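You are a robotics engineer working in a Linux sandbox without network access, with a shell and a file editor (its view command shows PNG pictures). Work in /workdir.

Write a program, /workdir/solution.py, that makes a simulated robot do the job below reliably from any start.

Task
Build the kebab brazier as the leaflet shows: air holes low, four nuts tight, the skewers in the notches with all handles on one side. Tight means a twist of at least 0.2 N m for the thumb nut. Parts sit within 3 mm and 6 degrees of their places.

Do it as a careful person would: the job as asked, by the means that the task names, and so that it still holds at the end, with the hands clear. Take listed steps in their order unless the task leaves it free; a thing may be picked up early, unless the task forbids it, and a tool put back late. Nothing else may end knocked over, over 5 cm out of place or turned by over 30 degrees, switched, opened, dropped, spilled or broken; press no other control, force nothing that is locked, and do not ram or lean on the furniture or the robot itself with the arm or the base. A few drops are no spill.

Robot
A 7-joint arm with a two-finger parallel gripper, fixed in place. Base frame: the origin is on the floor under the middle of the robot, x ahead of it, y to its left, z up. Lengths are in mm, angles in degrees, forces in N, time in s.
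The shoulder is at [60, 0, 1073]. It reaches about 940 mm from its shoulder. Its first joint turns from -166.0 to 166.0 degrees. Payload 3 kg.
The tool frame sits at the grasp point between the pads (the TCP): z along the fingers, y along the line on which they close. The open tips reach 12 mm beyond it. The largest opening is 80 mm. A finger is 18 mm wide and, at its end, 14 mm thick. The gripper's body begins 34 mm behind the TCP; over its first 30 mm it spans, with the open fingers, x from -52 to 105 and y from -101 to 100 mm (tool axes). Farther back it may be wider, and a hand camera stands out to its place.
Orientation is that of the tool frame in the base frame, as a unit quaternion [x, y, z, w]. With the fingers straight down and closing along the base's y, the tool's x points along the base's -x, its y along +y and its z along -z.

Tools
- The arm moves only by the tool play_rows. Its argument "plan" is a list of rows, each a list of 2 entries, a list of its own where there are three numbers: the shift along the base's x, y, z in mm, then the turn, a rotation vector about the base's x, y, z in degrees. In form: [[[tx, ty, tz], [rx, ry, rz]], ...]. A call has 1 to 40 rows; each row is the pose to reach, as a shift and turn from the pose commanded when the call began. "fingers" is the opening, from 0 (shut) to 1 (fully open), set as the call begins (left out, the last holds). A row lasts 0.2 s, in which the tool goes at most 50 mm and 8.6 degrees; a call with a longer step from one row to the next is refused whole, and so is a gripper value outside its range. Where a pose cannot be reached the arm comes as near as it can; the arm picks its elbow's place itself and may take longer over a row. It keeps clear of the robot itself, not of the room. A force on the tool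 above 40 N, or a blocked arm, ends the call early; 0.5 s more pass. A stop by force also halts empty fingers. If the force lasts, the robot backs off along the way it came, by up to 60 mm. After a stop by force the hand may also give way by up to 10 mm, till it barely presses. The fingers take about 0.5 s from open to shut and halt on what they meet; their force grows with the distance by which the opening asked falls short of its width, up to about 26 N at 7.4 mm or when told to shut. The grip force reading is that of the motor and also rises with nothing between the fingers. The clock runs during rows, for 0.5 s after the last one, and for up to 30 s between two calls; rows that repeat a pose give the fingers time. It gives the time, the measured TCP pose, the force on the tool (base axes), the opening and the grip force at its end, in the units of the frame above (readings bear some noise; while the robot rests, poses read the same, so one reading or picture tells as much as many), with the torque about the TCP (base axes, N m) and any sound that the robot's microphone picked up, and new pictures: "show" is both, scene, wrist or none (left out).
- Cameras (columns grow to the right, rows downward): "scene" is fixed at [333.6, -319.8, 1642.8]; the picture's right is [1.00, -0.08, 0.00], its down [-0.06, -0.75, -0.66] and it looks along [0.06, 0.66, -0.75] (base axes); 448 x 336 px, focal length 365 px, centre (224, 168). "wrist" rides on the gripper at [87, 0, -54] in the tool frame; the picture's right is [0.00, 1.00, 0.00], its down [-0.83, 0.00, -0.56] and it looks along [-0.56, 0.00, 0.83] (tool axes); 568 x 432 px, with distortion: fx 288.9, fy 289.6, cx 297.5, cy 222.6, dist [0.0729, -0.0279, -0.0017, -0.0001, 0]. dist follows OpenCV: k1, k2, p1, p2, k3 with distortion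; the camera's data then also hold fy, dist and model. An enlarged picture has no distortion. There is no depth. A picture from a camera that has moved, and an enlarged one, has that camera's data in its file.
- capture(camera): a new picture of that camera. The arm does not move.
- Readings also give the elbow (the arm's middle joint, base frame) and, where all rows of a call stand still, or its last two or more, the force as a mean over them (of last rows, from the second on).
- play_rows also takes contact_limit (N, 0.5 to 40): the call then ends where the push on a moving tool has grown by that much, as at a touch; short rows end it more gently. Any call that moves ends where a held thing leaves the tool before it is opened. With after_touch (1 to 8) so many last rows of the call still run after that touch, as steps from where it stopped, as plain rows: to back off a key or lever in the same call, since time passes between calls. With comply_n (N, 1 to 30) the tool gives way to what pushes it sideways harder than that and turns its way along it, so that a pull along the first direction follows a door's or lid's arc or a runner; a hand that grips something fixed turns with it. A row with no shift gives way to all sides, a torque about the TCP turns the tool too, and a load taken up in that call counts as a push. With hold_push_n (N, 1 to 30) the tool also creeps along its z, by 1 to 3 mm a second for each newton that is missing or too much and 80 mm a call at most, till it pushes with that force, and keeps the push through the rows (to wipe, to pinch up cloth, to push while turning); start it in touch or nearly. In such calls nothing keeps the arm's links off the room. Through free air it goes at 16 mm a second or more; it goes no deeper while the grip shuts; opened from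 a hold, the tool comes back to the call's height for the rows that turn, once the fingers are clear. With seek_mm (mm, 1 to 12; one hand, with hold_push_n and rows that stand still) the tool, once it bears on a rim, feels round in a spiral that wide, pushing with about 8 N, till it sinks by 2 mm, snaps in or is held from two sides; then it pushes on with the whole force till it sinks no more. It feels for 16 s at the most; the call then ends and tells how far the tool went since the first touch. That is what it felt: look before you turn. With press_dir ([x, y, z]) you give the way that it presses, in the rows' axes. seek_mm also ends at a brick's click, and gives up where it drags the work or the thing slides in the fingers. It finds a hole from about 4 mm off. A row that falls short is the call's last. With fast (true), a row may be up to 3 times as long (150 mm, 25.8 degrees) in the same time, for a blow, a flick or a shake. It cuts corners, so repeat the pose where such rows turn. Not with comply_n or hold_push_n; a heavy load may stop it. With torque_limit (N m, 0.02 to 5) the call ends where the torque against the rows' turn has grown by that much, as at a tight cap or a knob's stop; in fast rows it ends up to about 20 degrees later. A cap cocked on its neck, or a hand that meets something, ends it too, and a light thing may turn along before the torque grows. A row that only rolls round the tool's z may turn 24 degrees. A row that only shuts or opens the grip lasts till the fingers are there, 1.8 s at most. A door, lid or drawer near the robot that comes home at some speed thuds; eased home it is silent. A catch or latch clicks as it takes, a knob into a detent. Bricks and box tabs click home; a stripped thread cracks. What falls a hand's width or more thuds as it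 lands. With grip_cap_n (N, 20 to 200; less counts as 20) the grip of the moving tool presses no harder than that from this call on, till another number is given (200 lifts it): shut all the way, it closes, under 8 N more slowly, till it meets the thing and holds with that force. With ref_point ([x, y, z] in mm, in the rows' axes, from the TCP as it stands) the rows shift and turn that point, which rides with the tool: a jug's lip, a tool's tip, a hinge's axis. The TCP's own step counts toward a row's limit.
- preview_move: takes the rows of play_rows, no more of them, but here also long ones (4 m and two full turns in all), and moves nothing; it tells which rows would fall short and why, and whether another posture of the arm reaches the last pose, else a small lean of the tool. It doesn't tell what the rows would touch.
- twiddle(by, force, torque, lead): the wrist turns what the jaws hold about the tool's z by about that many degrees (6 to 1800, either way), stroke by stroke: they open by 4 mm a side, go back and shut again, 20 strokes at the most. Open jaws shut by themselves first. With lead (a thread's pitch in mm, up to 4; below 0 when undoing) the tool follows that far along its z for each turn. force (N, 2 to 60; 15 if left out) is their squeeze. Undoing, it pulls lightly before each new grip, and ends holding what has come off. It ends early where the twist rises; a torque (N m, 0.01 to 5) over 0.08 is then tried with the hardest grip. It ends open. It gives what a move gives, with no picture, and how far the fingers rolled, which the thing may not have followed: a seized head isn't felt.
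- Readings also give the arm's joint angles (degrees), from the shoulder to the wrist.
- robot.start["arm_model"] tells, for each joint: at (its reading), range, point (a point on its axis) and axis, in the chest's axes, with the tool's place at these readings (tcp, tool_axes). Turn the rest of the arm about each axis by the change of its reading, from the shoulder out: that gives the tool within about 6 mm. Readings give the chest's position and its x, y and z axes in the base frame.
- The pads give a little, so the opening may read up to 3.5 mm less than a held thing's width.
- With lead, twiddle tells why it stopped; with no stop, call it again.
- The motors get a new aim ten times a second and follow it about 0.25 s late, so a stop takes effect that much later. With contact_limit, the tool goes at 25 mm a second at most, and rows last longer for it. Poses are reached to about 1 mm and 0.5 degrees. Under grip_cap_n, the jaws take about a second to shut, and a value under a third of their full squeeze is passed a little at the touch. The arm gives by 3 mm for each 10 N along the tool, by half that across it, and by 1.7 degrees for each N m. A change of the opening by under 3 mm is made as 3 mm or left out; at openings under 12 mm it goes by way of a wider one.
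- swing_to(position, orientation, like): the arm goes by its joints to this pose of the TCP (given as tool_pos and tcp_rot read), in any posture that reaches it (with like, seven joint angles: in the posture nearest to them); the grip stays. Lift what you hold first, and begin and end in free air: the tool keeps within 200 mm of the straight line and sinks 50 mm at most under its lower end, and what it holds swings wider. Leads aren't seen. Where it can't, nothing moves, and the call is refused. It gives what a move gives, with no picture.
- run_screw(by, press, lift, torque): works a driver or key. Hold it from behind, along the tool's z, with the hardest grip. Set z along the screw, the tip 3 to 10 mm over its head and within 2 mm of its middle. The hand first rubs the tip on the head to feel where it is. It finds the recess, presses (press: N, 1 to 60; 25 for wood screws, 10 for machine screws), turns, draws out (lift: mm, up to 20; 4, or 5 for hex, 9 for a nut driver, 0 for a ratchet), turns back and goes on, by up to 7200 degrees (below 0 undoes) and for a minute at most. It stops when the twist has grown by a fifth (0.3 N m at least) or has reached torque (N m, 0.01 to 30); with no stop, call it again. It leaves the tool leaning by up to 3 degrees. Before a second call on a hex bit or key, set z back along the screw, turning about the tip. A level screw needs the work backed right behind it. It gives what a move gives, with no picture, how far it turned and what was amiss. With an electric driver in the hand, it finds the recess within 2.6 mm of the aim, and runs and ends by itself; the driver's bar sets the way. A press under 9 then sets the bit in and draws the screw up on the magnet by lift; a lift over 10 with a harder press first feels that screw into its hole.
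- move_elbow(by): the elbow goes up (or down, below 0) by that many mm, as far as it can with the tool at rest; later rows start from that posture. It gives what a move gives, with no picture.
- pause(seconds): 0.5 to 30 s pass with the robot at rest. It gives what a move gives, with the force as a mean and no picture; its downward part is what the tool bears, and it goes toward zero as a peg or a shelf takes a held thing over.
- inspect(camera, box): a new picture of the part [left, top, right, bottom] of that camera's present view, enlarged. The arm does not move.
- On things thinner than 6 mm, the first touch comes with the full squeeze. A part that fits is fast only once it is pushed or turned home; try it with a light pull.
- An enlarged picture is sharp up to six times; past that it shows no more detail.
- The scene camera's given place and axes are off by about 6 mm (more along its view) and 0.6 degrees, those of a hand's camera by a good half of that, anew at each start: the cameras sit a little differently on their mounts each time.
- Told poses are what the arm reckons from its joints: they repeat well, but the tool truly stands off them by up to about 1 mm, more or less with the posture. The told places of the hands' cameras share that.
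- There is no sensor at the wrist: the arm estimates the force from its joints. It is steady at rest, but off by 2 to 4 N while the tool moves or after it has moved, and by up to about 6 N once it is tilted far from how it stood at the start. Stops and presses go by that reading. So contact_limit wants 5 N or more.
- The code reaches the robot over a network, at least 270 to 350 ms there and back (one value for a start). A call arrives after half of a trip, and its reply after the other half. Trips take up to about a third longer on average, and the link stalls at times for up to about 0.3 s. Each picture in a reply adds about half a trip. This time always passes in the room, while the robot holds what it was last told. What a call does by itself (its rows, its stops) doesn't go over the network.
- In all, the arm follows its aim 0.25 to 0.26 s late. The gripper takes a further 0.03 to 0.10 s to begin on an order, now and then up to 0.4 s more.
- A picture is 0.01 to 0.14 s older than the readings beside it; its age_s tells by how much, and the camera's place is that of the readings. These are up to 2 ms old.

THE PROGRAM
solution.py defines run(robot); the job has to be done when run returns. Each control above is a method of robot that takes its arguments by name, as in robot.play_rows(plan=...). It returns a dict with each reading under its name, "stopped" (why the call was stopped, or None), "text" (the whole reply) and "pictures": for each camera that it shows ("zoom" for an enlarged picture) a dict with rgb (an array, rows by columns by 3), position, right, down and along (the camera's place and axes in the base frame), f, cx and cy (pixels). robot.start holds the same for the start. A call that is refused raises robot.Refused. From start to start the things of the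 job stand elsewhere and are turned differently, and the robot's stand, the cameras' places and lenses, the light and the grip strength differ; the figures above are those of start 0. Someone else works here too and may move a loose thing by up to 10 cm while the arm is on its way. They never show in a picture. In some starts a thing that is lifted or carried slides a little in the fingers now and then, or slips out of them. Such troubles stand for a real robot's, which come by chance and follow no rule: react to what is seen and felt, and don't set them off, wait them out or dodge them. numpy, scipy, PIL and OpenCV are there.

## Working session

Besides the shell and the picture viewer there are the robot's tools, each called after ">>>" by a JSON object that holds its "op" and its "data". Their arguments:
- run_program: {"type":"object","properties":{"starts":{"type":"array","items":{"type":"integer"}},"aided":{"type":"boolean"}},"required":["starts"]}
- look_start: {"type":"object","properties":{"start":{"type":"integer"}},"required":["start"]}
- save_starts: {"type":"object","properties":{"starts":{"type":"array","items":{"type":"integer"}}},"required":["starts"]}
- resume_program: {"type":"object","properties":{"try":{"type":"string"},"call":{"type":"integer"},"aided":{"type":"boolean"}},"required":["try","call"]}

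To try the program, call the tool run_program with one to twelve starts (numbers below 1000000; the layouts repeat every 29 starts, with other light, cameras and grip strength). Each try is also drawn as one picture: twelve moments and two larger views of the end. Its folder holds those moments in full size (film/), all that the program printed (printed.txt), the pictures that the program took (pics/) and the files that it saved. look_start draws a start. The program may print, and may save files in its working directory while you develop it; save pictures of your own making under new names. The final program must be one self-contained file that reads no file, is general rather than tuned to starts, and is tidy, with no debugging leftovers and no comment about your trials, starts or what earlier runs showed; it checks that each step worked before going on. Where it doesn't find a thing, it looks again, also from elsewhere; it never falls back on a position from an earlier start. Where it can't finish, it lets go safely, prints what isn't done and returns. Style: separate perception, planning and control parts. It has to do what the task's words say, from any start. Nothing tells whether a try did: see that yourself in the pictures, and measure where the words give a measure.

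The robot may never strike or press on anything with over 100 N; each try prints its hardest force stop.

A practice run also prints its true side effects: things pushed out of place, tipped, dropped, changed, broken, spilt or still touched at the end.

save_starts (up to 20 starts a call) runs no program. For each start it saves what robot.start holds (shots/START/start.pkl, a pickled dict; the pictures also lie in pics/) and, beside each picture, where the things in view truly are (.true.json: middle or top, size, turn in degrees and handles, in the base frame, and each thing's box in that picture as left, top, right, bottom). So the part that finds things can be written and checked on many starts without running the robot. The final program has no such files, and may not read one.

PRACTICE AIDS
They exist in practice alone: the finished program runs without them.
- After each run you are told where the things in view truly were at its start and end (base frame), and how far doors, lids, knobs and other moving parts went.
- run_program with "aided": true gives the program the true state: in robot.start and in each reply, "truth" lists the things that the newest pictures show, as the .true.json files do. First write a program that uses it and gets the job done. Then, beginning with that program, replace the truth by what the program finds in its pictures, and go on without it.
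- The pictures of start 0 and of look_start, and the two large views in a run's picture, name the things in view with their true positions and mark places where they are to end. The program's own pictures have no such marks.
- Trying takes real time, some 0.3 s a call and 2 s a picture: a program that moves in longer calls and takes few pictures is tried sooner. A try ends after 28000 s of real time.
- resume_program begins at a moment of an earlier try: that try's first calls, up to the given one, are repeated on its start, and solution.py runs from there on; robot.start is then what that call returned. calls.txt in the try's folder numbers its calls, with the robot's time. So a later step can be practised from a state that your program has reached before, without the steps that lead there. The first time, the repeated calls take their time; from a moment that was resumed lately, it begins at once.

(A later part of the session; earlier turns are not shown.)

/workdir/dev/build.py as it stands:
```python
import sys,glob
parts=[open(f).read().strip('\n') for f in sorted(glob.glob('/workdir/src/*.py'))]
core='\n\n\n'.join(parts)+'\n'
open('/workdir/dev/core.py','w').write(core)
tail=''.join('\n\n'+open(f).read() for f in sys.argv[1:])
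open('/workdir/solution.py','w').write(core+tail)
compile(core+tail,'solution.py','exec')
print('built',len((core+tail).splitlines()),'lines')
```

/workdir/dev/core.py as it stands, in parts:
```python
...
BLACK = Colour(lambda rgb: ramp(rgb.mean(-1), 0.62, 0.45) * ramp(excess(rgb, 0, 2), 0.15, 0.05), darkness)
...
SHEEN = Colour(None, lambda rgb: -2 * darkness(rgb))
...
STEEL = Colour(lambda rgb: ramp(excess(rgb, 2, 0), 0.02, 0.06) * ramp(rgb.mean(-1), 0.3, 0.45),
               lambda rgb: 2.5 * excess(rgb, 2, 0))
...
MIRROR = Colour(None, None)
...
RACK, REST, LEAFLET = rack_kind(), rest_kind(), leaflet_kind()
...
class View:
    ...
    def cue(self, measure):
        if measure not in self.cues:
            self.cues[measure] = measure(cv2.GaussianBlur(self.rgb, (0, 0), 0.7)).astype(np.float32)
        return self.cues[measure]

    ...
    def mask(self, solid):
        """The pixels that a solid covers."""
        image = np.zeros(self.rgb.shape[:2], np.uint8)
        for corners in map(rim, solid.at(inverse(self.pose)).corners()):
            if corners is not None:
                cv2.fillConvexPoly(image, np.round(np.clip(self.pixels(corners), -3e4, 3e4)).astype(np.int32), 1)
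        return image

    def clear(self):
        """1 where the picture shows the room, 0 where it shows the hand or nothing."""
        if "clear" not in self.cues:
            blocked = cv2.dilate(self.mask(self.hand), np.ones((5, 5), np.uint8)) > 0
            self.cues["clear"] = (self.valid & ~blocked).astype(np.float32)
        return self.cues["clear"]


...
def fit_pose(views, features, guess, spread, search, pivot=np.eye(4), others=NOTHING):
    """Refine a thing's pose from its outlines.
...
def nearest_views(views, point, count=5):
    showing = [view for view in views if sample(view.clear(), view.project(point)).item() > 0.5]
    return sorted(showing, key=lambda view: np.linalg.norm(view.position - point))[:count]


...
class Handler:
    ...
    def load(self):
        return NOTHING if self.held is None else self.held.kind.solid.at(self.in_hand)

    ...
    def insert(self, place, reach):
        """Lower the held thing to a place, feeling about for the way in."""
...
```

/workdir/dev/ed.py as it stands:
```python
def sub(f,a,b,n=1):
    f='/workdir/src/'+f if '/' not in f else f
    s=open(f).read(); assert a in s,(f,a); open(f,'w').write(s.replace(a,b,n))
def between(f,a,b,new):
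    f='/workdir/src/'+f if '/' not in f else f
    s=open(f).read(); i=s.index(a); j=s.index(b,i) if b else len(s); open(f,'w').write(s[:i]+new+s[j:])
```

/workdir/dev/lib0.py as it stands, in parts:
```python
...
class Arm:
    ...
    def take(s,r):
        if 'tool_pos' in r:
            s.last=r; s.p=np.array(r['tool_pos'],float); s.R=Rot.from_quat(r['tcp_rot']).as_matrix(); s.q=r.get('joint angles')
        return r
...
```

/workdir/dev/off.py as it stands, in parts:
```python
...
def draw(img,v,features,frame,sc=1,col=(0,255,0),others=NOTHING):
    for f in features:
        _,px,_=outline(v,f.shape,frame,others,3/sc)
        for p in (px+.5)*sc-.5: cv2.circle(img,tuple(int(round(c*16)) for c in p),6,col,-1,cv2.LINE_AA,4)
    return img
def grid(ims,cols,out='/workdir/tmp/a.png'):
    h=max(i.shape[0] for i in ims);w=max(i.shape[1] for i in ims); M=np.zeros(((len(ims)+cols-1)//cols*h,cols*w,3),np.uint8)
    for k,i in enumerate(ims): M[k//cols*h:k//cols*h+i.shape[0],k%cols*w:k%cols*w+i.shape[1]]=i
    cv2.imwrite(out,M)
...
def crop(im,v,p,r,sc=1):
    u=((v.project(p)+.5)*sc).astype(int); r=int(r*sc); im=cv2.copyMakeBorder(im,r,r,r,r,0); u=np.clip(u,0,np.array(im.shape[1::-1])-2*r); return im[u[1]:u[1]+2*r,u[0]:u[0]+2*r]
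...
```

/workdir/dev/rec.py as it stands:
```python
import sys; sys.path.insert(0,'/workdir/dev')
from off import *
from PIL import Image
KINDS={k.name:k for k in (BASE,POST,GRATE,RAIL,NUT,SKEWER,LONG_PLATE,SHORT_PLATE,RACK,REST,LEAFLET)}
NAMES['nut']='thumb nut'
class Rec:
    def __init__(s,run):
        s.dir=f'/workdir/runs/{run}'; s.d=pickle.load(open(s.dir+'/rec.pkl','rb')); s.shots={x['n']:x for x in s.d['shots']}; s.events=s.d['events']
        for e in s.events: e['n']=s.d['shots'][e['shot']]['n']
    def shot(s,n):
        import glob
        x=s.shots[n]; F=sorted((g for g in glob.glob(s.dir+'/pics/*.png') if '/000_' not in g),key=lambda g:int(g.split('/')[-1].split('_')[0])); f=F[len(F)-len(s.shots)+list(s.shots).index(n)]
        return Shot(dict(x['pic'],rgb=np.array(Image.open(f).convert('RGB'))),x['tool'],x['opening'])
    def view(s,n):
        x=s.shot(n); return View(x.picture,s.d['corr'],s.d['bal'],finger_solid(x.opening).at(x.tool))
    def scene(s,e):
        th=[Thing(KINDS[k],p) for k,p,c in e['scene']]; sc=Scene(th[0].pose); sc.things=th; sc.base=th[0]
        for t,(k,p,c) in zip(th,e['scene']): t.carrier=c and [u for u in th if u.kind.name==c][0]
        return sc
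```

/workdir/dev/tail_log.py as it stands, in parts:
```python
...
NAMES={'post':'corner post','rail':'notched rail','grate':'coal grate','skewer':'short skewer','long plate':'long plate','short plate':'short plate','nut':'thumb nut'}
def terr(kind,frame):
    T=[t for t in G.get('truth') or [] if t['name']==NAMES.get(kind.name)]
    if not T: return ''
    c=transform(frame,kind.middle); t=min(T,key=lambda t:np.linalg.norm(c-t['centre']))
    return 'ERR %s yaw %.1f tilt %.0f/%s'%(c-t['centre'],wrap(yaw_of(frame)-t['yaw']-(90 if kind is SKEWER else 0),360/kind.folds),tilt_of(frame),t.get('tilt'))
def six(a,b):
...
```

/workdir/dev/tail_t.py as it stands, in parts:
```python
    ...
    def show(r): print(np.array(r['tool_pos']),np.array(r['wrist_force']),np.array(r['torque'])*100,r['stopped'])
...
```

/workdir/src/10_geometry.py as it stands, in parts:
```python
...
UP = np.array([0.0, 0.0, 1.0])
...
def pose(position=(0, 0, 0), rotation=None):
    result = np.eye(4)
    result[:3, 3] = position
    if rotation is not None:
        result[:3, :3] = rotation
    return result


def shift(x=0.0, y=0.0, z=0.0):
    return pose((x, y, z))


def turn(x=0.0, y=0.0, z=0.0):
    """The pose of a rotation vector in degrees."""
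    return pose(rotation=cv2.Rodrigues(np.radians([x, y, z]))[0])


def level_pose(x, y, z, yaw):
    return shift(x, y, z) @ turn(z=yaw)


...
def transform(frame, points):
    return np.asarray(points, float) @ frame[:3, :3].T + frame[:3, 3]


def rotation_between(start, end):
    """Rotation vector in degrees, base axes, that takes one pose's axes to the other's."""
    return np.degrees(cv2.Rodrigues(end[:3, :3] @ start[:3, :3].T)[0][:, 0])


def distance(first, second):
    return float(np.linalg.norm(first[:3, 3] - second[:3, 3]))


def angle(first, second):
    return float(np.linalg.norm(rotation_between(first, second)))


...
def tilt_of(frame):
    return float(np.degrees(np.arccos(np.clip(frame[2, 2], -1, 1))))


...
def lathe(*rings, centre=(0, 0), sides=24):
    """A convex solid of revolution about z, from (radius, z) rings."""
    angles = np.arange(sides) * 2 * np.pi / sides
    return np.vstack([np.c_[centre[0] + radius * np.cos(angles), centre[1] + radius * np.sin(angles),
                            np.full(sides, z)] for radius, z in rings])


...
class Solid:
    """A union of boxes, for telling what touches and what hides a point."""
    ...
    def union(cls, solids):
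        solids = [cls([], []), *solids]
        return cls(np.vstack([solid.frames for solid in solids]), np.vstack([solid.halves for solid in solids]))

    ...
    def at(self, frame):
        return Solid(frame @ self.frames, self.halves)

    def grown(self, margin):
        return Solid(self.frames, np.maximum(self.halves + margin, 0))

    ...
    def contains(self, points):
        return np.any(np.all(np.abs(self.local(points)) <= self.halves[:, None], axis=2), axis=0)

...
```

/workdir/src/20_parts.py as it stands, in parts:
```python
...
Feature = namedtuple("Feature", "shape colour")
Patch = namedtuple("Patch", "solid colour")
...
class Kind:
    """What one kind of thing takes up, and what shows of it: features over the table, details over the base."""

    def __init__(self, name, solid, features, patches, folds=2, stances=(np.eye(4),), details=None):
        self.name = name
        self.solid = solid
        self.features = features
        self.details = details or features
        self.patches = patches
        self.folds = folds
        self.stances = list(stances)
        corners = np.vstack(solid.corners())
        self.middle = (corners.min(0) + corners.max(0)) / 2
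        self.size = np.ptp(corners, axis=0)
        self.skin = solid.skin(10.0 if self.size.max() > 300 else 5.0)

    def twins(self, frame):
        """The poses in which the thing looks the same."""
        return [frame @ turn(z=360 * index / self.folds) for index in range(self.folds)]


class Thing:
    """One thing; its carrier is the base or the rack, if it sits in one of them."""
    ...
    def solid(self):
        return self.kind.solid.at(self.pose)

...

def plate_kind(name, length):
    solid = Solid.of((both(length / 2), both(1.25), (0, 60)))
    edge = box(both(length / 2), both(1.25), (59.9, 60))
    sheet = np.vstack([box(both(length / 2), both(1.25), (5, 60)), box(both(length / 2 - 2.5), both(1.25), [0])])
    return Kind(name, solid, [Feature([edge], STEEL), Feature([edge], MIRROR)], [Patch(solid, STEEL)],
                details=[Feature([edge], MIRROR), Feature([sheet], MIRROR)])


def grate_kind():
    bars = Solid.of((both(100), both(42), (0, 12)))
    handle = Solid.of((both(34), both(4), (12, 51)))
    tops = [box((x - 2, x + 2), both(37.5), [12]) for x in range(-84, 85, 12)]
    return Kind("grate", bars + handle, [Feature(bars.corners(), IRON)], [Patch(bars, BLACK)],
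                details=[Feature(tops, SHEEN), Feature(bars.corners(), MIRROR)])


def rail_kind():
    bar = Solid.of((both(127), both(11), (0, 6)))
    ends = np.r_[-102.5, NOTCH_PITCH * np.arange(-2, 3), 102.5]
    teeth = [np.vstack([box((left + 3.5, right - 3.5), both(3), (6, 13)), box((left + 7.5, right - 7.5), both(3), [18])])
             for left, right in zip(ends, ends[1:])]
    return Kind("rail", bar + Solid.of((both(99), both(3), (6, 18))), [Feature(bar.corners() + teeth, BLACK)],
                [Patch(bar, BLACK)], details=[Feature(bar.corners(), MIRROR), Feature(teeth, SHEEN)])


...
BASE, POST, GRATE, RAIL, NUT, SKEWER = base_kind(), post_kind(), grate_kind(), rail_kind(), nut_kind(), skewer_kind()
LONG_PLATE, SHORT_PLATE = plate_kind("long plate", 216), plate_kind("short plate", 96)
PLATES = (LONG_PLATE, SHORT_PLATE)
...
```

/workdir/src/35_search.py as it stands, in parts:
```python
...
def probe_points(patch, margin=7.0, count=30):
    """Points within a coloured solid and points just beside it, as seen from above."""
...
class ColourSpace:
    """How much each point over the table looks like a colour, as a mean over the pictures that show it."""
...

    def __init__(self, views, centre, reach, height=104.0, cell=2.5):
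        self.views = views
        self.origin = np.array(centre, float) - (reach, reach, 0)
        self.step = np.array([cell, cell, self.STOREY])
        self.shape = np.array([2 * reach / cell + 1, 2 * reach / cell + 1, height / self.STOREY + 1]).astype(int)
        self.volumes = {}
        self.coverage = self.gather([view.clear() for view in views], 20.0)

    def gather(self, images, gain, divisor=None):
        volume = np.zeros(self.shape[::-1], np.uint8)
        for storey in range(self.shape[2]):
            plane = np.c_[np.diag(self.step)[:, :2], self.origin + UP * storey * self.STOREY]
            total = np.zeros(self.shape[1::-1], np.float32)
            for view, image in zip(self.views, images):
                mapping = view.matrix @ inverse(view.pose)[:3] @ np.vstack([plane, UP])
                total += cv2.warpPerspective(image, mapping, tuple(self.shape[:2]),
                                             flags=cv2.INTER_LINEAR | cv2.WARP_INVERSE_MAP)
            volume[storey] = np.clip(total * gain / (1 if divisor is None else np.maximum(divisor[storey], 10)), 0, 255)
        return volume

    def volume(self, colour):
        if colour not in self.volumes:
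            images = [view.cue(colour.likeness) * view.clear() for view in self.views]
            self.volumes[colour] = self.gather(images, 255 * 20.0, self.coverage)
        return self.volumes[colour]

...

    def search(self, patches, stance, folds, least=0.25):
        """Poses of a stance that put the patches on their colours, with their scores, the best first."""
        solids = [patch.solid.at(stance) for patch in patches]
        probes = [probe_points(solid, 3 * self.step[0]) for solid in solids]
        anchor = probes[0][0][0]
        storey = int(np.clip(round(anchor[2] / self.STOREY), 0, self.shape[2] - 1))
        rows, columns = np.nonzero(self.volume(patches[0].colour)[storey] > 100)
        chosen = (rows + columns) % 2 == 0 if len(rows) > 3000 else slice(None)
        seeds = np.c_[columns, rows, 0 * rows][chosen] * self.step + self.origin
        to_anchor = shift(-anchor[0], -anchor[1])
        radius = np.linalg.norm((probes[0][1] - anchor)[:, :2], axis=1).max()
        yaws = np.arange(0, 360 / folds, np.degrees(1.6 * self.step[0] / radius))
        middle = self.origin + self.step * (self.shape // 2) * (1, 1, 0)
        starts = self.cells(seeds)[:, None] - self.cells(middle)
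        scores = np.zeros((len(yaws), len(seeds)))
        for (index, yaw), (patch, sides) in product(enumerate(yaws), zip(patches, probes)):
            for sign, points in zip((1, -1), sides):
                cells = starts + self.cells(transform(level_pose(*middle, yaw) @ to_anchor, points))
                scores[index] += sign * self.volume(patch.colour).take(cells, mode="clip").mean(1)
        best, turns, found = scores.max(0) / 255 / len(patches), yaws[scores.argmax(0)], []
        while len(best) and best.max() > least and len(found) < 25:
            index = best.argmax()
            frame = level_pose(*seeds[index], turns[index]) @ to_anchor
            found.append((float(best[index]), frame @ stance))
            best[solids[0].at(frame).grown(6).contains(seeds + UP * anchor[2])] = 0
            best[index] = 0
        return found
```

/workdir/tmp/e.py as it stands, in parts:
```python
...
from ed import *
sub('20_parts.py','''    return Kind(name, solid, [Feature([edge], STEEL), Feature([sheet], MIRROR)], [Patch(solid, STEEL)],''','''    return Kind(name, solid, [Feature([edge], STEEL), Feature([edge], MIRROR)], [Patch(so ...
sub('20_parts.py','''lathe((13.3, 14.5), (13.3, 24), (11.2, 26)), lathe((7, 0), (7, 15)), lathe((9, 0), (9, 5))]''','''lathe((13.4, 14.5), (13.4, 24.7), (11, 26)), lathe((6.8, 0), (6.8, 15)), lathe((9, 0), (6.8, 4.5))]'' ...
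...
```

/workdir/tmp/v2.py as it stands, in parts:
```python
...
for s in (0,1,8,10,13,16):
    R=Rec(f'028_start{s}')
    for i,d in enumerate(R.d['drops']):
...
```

View /workdir/tmp/a.png

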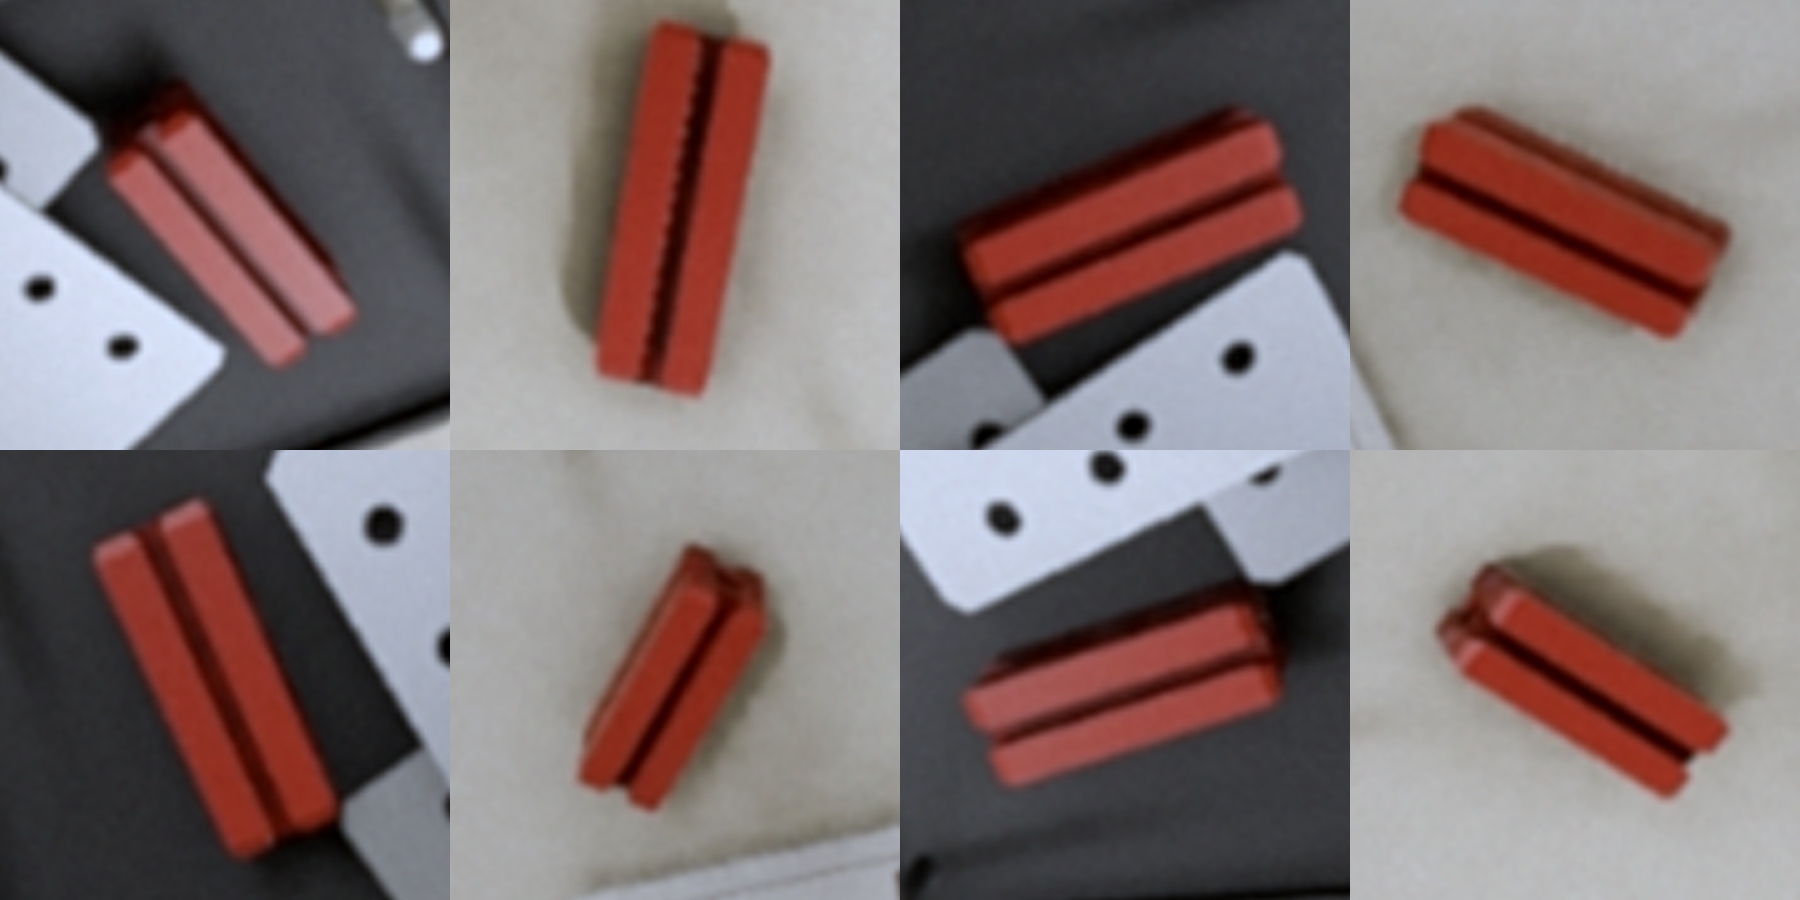

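```bash
cd /workdir; cp -r src tmp/src_ctx5_start; python3 - <<'E'
import sys; sys.path.insert(0,'dev')
from ed import *
# geometry
sub('10_geometry.py','def rotation_between(','''def about(point, frame):
    """A move that is made about a point instead of the origin."""
    return pose(point) @ frame @ pose(np.negative(point))


def rotation_between(''')
# parts
sub('20_parts.py','''    """What one kind of thing takes up, and what shows of it: features over the table, details over the base."""

    def __init__(self, name, solid, features, patches, folds=2, stances=(np.eye(4),), details=None):''','''    """What one kind of thing takes up, and what shows of it.

    Its features show over the table, its details over the base, and its marks when it has fallen.
    """

    def __init__(self, name, solid, features, patches, folds=2, stances=(np.eye(4),), details=None, marks=None):''')
sub('20_parts.py','''        self.details = details or features
''','''        self.details = details or features
        self.marks = marks or features
''')
sub('20_parts.py','''    return Kind(name, solid, [Feature([edge], STEEL), Feature([edge], MIRROR)], [Patch(solid, STEEL)],
                details=[Feature([edge], MIRROR), Feature([sheet], MIRROR)])''','''    holes = [transform(shift(x, 0, 12) @ turn(x=90), lathe((3.75, 0), sides=12)) for x in holes]
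    return Kind(name, solid, [Feature([edge], STEEL), Feature([edge], MIRROR)], [Patch(solid, STEEL)],
                details=[Feature([edge], MIRROR), Feature([sheet], MIRROR)],
                marks=[Feature([sheet], MIRROR), Feature(holes, MIRROR)])''')
sub('20_parts.py','def plate_kind(name, length):','def plate_kind(name, length, holes):')
sub('20_parts.py','''LONG_PLATE, SHORT_PLATE = plate_kind("long plate", 216), plate_kind("short plate", 96)''','''LONG_PLATE, SHORT_PLATE = plate_kind("long plate", 216, range(-88, 89, 22)), plate_kind("short plate", 96, (-26, 0, 26))''')
sub('20_parts.py','''                details=[Feature(tops, SHEEN), Feature(bars.corners(), MIRROR)])''','''                details=[Feature(tops, SHEEN), Feature(bars.corners(), MIRROR)],
                marks=[Feature(tops, MIRROR), Feature(bars.corners(), MIRROR)])''')
sub('20_parts.py','''details=[Feature(bar.corners(), MIRROR), Feature(teeth, SHEEN)])''','''details=[Feature(bar.corners(), MIRROR), Feature(teeth, SHEEN)],
                marks=[Feature(bar.corners() + teeth, BLACK)])''')
# search
sub('35_search.py','''    def __init__(self, views, centre, reach, height=104.0, cell=2.5):
        self.views = views
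''','''    def __init__(self, views, centre, reach, height=104.0, cell=2.5, known=()):
        self.views = views
        self.known = list(known)
''')
sub('35_search.py','''        if colour not in self.volumes:
            images = [view.cue(colour.likeness) * view.clear() for view in self.views]
''','''        """The likeness to a colour, less what the known things of that colour account for."""
        if colour not in self.volumes:
            known = Solid.union(thing.solid.grown(2) for thing in self.known if thing.kind.patches[0].colour is colour)
            images = [view.cue(colour.likeness) * view.clear() * (1 - view.mask(known)) for view in self.views]
''')
between('35_search.py','    def search(',None,'''    def search(self, patches, stance, folds, least=0.25, lifts=1, count=25):
        """Poses of a stance that put the patches on their colours, with their scores, the best first.

        It is tried at so many lifts, two storeys apart.
        """
        solids = [patch.solid.at(stance) for patch in patches]
        probes = [probe_points(solid, 3 * self.step[0]) for solid in solids]
        anchor = probes[0][0][0]
        storey = int(np.clip(round(anchor[2] / self.STOREY), 0, self.shape[2] - 1))
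        seeds = np.argwhere(self.volume(patches[0].colour)[storey::2][:lifts] > 100)[:, ::-1] * (1, 1, 2)
        seeds = seeds[(seeds[:, 0] + 3 * seeds[:, 1]) % (1 + min(len(seeds) // 3000, 4)) == 0] * self.step + self.origin
        to_anchor = shift(-anchor[0], -anchor[1])
        radius = np.linalg.norm((probes[0][1] - anchor)[:, :2], axis=1).max()
        yaws = np.arange(0, 360 / folds, np.degrees(1.6 * self.step[0] / radius))
        middle = self.origin + self.step * (self.shape // 2) * (1, 1, 0)
        starts = self.cells(seeds)[:, None] - self.cells(middle)
        scores = np.zeros((len(yaws), len(seeds)))
        for (index, yaw), (patch, sides) in product(enumerate(yaws), zip(patches, probes)):
            for sign, points in zip((1, -1), sides):
                cells = starts + self.cells(transform(level_pose(*middle, yaw) @ to_anchor, points))
                scores[index] += sign * self.volume(patch.colour).take(cells, mode="clip").mean(1)
        best, turns, found = scores.max(0) / 255 / len(patches), yaws[scores.argmax(0)], []
        while len(best) and best.max() > least and len(found) < count:
            index = best.argmax()
            frame = level_pose(*seeds[index], turns[index]) @ to_anchor
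            found.append((float(best[index]), frame @ stance))
            best[solids[0].at(frame).grown(6).contains(seeds + UP * anchor[2])] = 0
            best[index] = 0
        return found
''')
E
cat > src/46_fallen.py <<'E'
# ----------------------------------------------------------------------------
# Perception: finding a thing that has fallen, however it lies
# ----------------------------------------------------------------------------

Fall = namedtuple("Fall", "attitudes variants")


def leanings(rolls, pitches):
    return [turn(y=pitch) @ turn(x=roll) for roll, pitch in product(rolls, pitches)]


FLIP = [np.eye(4), turn(x=180)]
PLATE_FALL = Fall(leanings((90, 65, 40, 15), (0, 12, -12)) + leanings([90], (30, 55)), FLIP)
FALLS = {POST: Fall(leanings([0], (0, 40, 70, 90)), [turn(z=roll) for roll in (0, 30, 60)]),
         LONG_PLATE: PLATE_FALL, SHORT_PLATE: PLATE_FALL,
         GRATE: Fall(leanings((0, 20, 40), (0, 12, -12, 25, -25)), [shift(along) for along in (0, 12, -12)]),
         RAIL: Fall(leanings([0], (0, 7, 15, 25, 40)), leanings((0, 45, -45, 90, -90, 126, -126), [0])),
         NUT: Fall([np.eye(4), turn(x=180)], FLIP + [turn(z=yaw) @ turn(y=80) for yaw in range(0, 360, 45)]),
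         SKEWER: Fall(leanings([0], (0, 15, 35, 60)), [np.eye(4), turn(z=180)])}


def resting(kind, attitude):
    """A thing in an attitude, with its lowest point at height 0."""
    corners = np.vstack([piece for feature in kind.marks for piece in feature.shape])
    return shift(z=-transform(attitude, corners)[:, 2].min()) @ attitude


def seek_fallen(scene, kind, space, tries=5):
    """Free fits of a kind of thing where its colour shows unaccounted for, the best first."""
    fall, others = FALLS[kind], scene.solid().grown(-1)
    middle = kind.patches[0].solid.frames[:, :3, 3].mean(0)
    guesses = [guess for attitude in fall.attitudes
               for guess in space.search(kind.patches, resting(kind, attitude), 1, 0.2, lifts=14, count=3)]
    guesses, fits = [guess for _, guess in sorted(guesses, key=lambda entry: -entry[0])], []
    swing = float(np.clip(1200 / kind.size.max(), 6, 25))
    spread = {NUT: (7, 7, 7, 25, 25, 0), SKEWER: (7, 7, 7, 0, 10, 10)}.get(kind, (7, 7, 7, 15, swing, swing))

    def fit(start, search):
        views = nearest_views(space.views, transform(start, middle))
        return fit_pose(views, kind.marks, start, spread, search, pose(middle), others)

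    for _ in range(tries):
        if guesses:
            guess = guesses.pop(0)
            rough = max((fit(guess @ about(middle, variant), 7) for variant in fall.variants), key=merit)
            fits.append(max((fit(rough.pose @ about(middle, variant), 3) for variant in fall.variants), key=merit))
            guesses = [other for other in guesses if distance(other, guess) > 10 or angle(other, guess) > 15]
    return sorted(fits, key=merit, reverse=True)


def merit(fit):
    return fit.count * fit.support
E
python3 dev/build.py; cat > tmp/f1.py <<'E'
import sys; sys.path.insert(0,'/workdir/dev')
from rec import *
kinds=sys.argv[1].split(','); ims=[]; import os
for s in eval(sys.argv[2]) if len(sys.argv)>2 else (0,1,8,10,13,16):
    R=Rec(f'028_start{s}'); cache=f'/workdir/tmp/fall{s}.pkl'; found=pickle.load(open(cache,'rb')) if os.path.exists(cache) else {}
    for i,d in enumerate(R.d['drops']):
        if d['kind'] not in kinds: continue
        kind=KINDS[d['kind']]; sc=R.scene(d); views=[R.view(n) for n in d['shots']]
        for j,(k,p) in found.items():
            if j<i:
                f=fit_pose(nearest_views(views,p[:3,3]) or views,KINDS[k].marks,p,(3,3,3,3,3,3),6,pose(KINDS[k].middle)); sc.things.append(Thing(KINDS[k],f.pose))
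        t0=time.time(); space=ColourSpace(views,np.r_[d['place'][:2],sc.table],330,140,known=sc.things); fits=seek_fallen(sc,kind,space); dt=time.time()-t0
        T={tuple(t['centre']):t for n in d['shots'] for t in R.shots[n]['truth'] if t['name']==NAMES[kind.name]}
        v=views[0]; im=show(v,1.5); c=np.r_[d['place'][:2],750]; found.pop(i,None)
        if fits:
            f=fits[0]; c=transform(f.pose,kind.middle); t=min(T.values(),key=lambda t:np.linalg.norm(c-t['centre']),default=None)
            print(s,i,kind.name,'%.1fs'%dt,['%d/%d'%x[1:] for x in fits[:3]],'tilt %.0f'%tilt_of(f.pose),t and ((c-t['centre']).round(1),t['tilt']))
            draw(im,v,kind.marks,f.pose,1.5)
            if f.support>.45: found[i]=(kind.name,f.pose)
        else: print(s,i,kind.name,'none')
        im=crop(im,v,c,105 if kind.size.max()>90 else 52,1.5); cv2.putText(im,f'{s}:{i}',(5,20),0,.7,(0,255,255),2); ims.append(im)
    pickle.dump(found,open(cache,'wb'))
grid(ims,6 if ims[0].shape[0]>200 else 10)
E
python3 tmp/f1.py "long plate,short plate"
```

```text
built 1979 lines
0 0 long plate 8.4s ['578/700', '577/700', '577/700'] tilt 89 (array([-0.3,  0.9,  0.1]), 89)
0 1 short plate 3.2s ['23/44', '13/21', '11/22'] tilt 87 (array([228.7,  10.5,  89.6]), 42)
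0 4 short plate 4.2s ['304/337', '304/337', '304/337'] tilt 88 (array([-1.2,  0.6,  1.1]), 87)
0 5 long plate 6.8s ['477/606', '462/624', '26/80'] tilt 97 (array([0.1, 1. , 0.9]), 96)
1 0 long plate 4.5s ['558/626', '558/630', '422/619'] tilt 66 (array([-0.3,  0.3,  0.4]), 68)
1 1 short plate 1.8s ['34/64', '21/51', '18/51'] tilt 46 (array([226.9, -38.9,  20.9]), 98)
1 4 long plate 2.2s ['36/36', '30/61', '20/59'] tilt 76 (array([172.2,  66.6,  79.7]), 69)
8 0 long plate 0.9s ['16/49', '13/57', '0/40'] tilt 85 (array([257.7, -83.3,  48.3]), 32)
8 1 short plate 1.4s ['201/212', '198/209', '198/209'] tilt 86 (array([ 0.5, -0.2,  0.8]), 86)
8 4 short plate 1.2s ['276/328', '276/328', '175/311'] tilt 120 (array([ 0.2, -0.8,  0.9]), 118)
8 5 long plate 2.2s ['438/588', '351/485', '297/477'] tilt 93 (array([ 0.3, -1. ,  1.4]), 91)
10 0 long plate 4.4s ['612/732', '612/732', '612/732'] tilt 90 (array([ 1.5, -0.1,  0.8]), 90)
10 1 short plate 1.8s ['132/220', '69/236', '43/176'] tilt 91 (array([ -8.5, -23.9,  -2.8]), 89)
10 4 short plate 1.5s ['13/45', '0/32', '0/46'] tilt 98 (array([163.8,   0.7,  48.8]), 90)
10 5 long plate 2.8s ['28/56', '25/88', '22/97'] tilt 98 (array([173.7, 165.1,  70.6]), 90)
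13 0 long plate 6.5s ['421/521', '421/521', '414/519'] tilt 90 (array([ 0.7, -0.5,  1.6]), 90)
13 1 short plate 3.3s ['258/285', '258/286', '257/284'] tilt 84 (array([-0.1, -0.6,  1.3]), 82)
13 4 long plate 5.5s ['137/329', '130/457', '106/385'] tilt 87 (array([ 41.8, -43.7,  -5.9]), 83)
16 0 long plate 3.9s ['9/41', '6/26', '6/31'] tilt 54 (array([215.8, -92.8, 100.8]), 90)
16 1 short plate 2.9s ['22/47', '12/37', '12/37'] tilt 48 (array([ 292.2, -124.6,   15.7]), 88)
16 4 short plate 1.7s ['26/44', '31/67', '29/98'] tilt 98 (array([ 21.7, 138.7,  90.3]), 88)
16 5 long plate 3.0s ['11/79', '11/116', '0/5'] tilt 132 (array([220.1, -86.1,  97.6]), 90)
```

View /workdir/tmp/a.png

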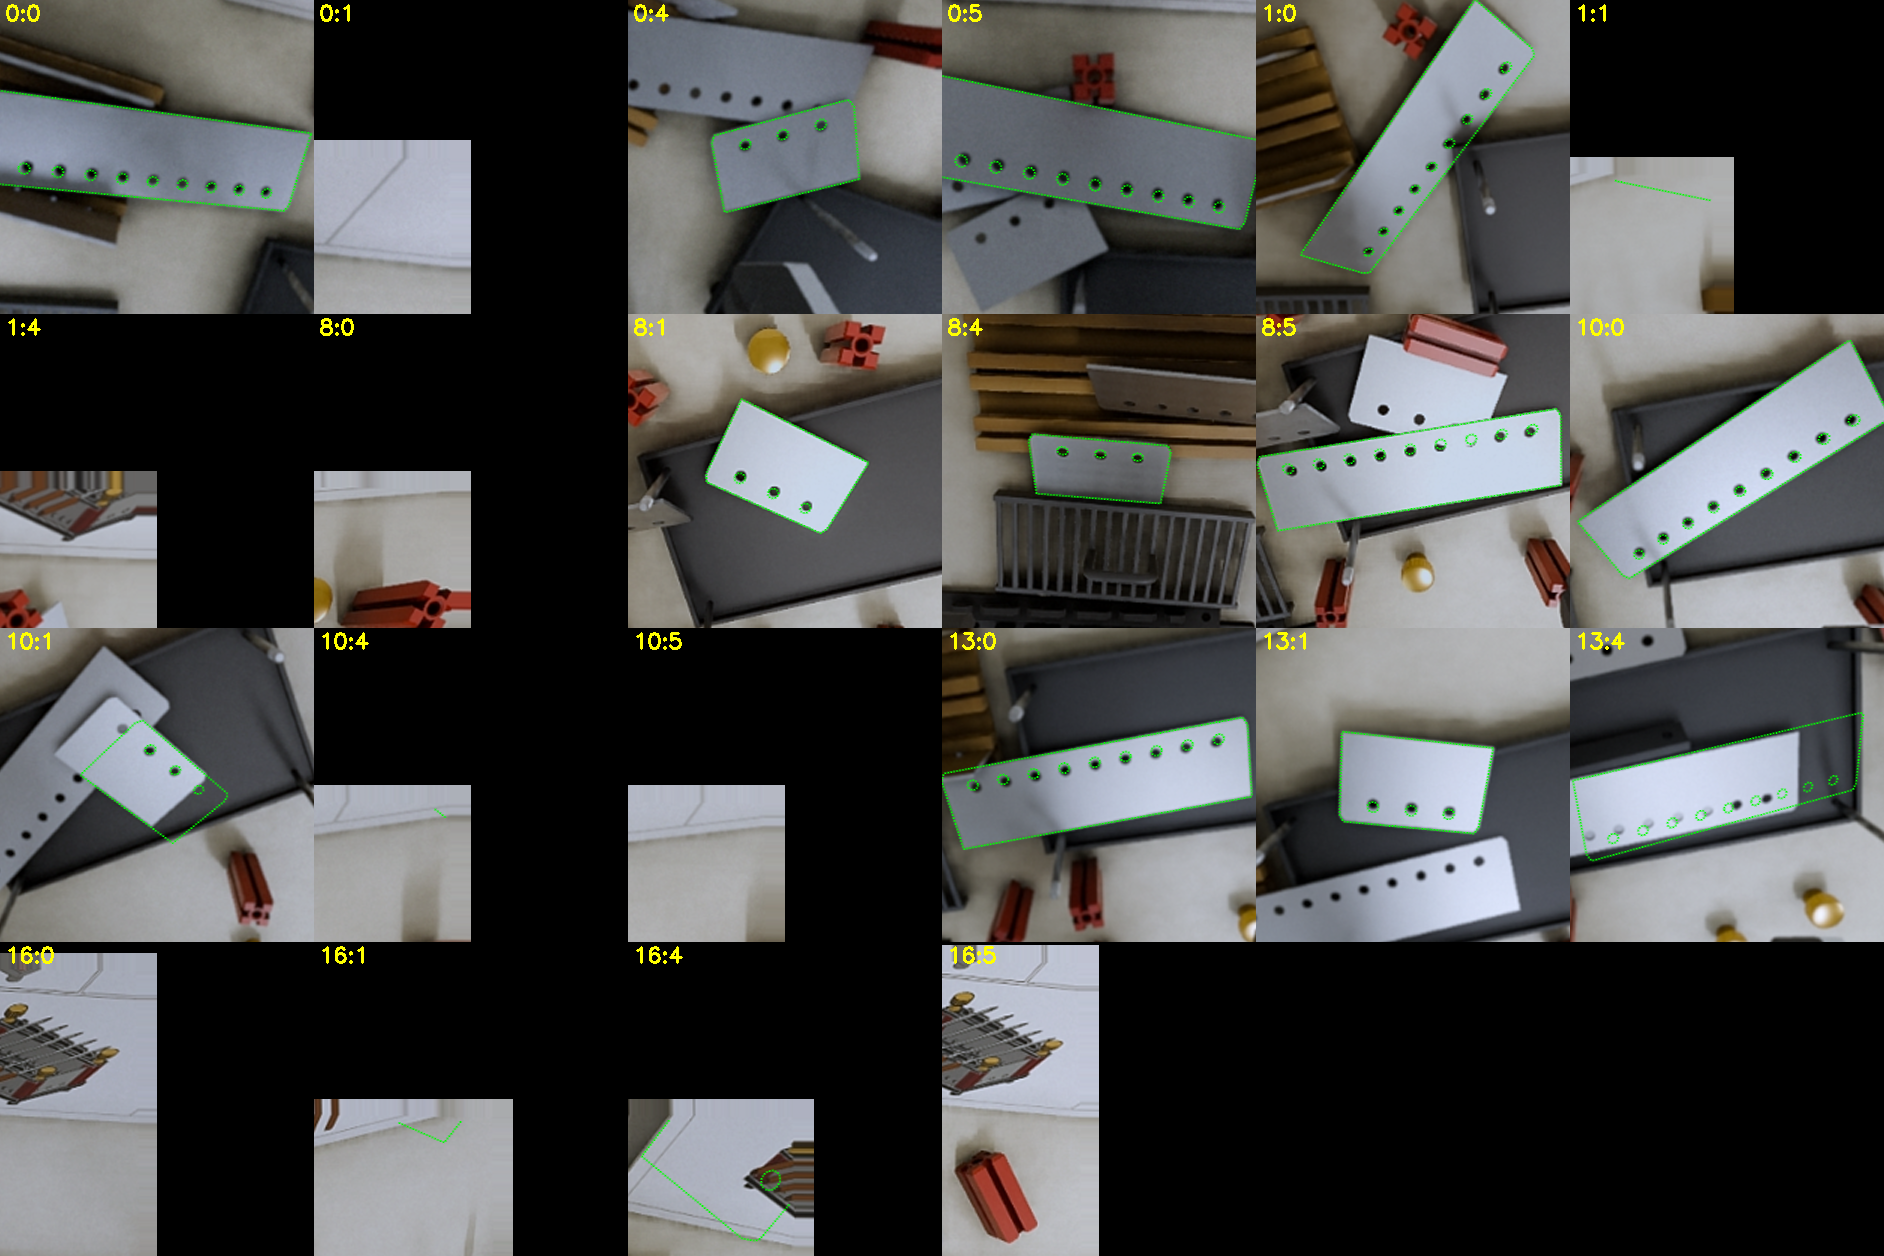

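```bash
cd /workdir; python3 - <<'E'
import sys; sys.path.insert(0,'dev')
from ed import *
sub('35_search.py','''            known = Solid.union(thing.solid.grown(2) for thing in self.known if thing.kind.patches[0].colour is colour)
''','''            known = Solid.union(thing.solid.grown(2) for thing in self.known
                                if thing.kind is LEAFLET or thing.kind.patches[0].colour is colour)
''')
sub('35_search.py','''cell=2.5, known=()):''','''cell=2.5, known=(), quorum=0.5):''')
sub('35_search.py','''        self.coverage = self.gather([view.clear() for view in views], 20.0)''','''        self.coverage = np.maximum(self.gather([view.clear() for view in views], 20.0), 20.0 * quorum).astype(np.uint8)''')
sub('35_search.py','np.maximum(divisor[storey], 10))','divisor[storey])')
sub('/workdir/tmp/f1.py','known=sc.things','known=sc.things,quorum=2.5')
E
python3 dev/build.py; rm tmp/fall*.pkl;  python3 tmp/f1.py "long plate,short plate"; python3 - <<'E'
import sys; sys.path.insert(0,'/workdir/dev')
from rec import *
ims=[]
for s,i in ((0,1),(1,1),(1,4),(8,0),(10,4),(16,1)):
    R=Rec(f'028_start{s}'); d=R.d['drops'][i]
    for n in d['shots']:
        v=R.view(n); a=show(v,1); b=cv2.cvtColor((v.cue(STEEL.likeness)*255).astype(np.uint8),cv2.COLOR_GRAY2BGR); c=np.r_[d['place'][:2],750]
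        ims+= [crop(a,v,c,120),crop(b,v,c,120)]
grid(ims,8,'/workdir/tmp/b.png')
E
```

```text
built 1980 lines
0 0 long plate 3.6s ['578/700', '577/700', '577/700'] tilt 89 (array([-0.3,  0.9,  0.1]), 89)
0 1 short plate 1.2s ['132/261', '88/173', '72/123'] tilt 91 (array([-184.3,  -16.7,  -18.4]), 42)
0 4 short plate 1.8s ['304/337', '304/337', '304/337'] tilt 88 (array([-1.2,  0.6,  1.1]), 87)
0 5 long plate 2.9s ['477/606', '462/624', '390/623'] tilt 97 (array([0.1, 1. , 0.9]), 96)
1 0 long plate 2.3s ['558/626', '558/630', '422/619'] tilt 66 (array([-0.3,  0.3,  0.4]), 68)
1 1 short plate none
1 4 long plate none
8 0 long plate none
8 1 short plate 1.2s ['201/212', '198/209', '198/209'] tilt 86 (array([ 0.5, -0.2,  0.8]), 86)
8 4 short plate 1.2s ['271/314', '276/328', '176/311'] tilt 114 (array([-0.8, -1.9,  1.9]), 118)
8 5 long plate 2.1s ['431/583', '413/570', '395/541'] tilt 93 (array([ 0.3, -1. ,  1.4]), 91)
10 0 long plate 2.6s ['612/732', '612/732', '612/732'] tilt 90 (array([ 1.5, -0.1,  0.8]), 90)
10 1 short plate 1.3s ['87/204', '61/138', '75/265'] tilt 90 (array([-10. , -28. ,  -3.7]), 89)
10 4 short plate 1.0s ['38/77', '50/165', '42/136'] tilt 69 (array([ -9.1, -29.2,  -0.4]), 89)
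10 5 long plate 1.9s ['282/710', '211/565', '135/574'] tilt 97 (array([ 19.4, -19.5,   5.7]), 90)
13 0 long plate 3.2s ['421/521', '421/521', '414/519'] tilt 90 (array([ 0.7, -0.5,  1.6]), 90)
13 1 short plate 1.7s ['258/285', '258/286', '257/284'] tilt 84 (array([-0.1, -0.6,  1.3]), 82)
13 4 long plate 2.3s ['195/723', '116/376', '116/378'] tilt 111 (array([ 38.7, -36.3,  21.5]), 83)
16 0 long plate none
16 1 short plate 0.7s ['93/115', '13/70', '12/71'] tilt 134 (array([ 134.1, -330.2,    4.6]), 88)
16 4 short plate 1.0s ['111/212', '92/148', '106/208'] tilt 92 (array([119.3,  30.7,  -0.7]), 91)
16 5 long plate 1.9s ['215/607', '182/530', '174/608'] tilt 87 (array([-88.9, -70.6,   7.4]), 90)
```

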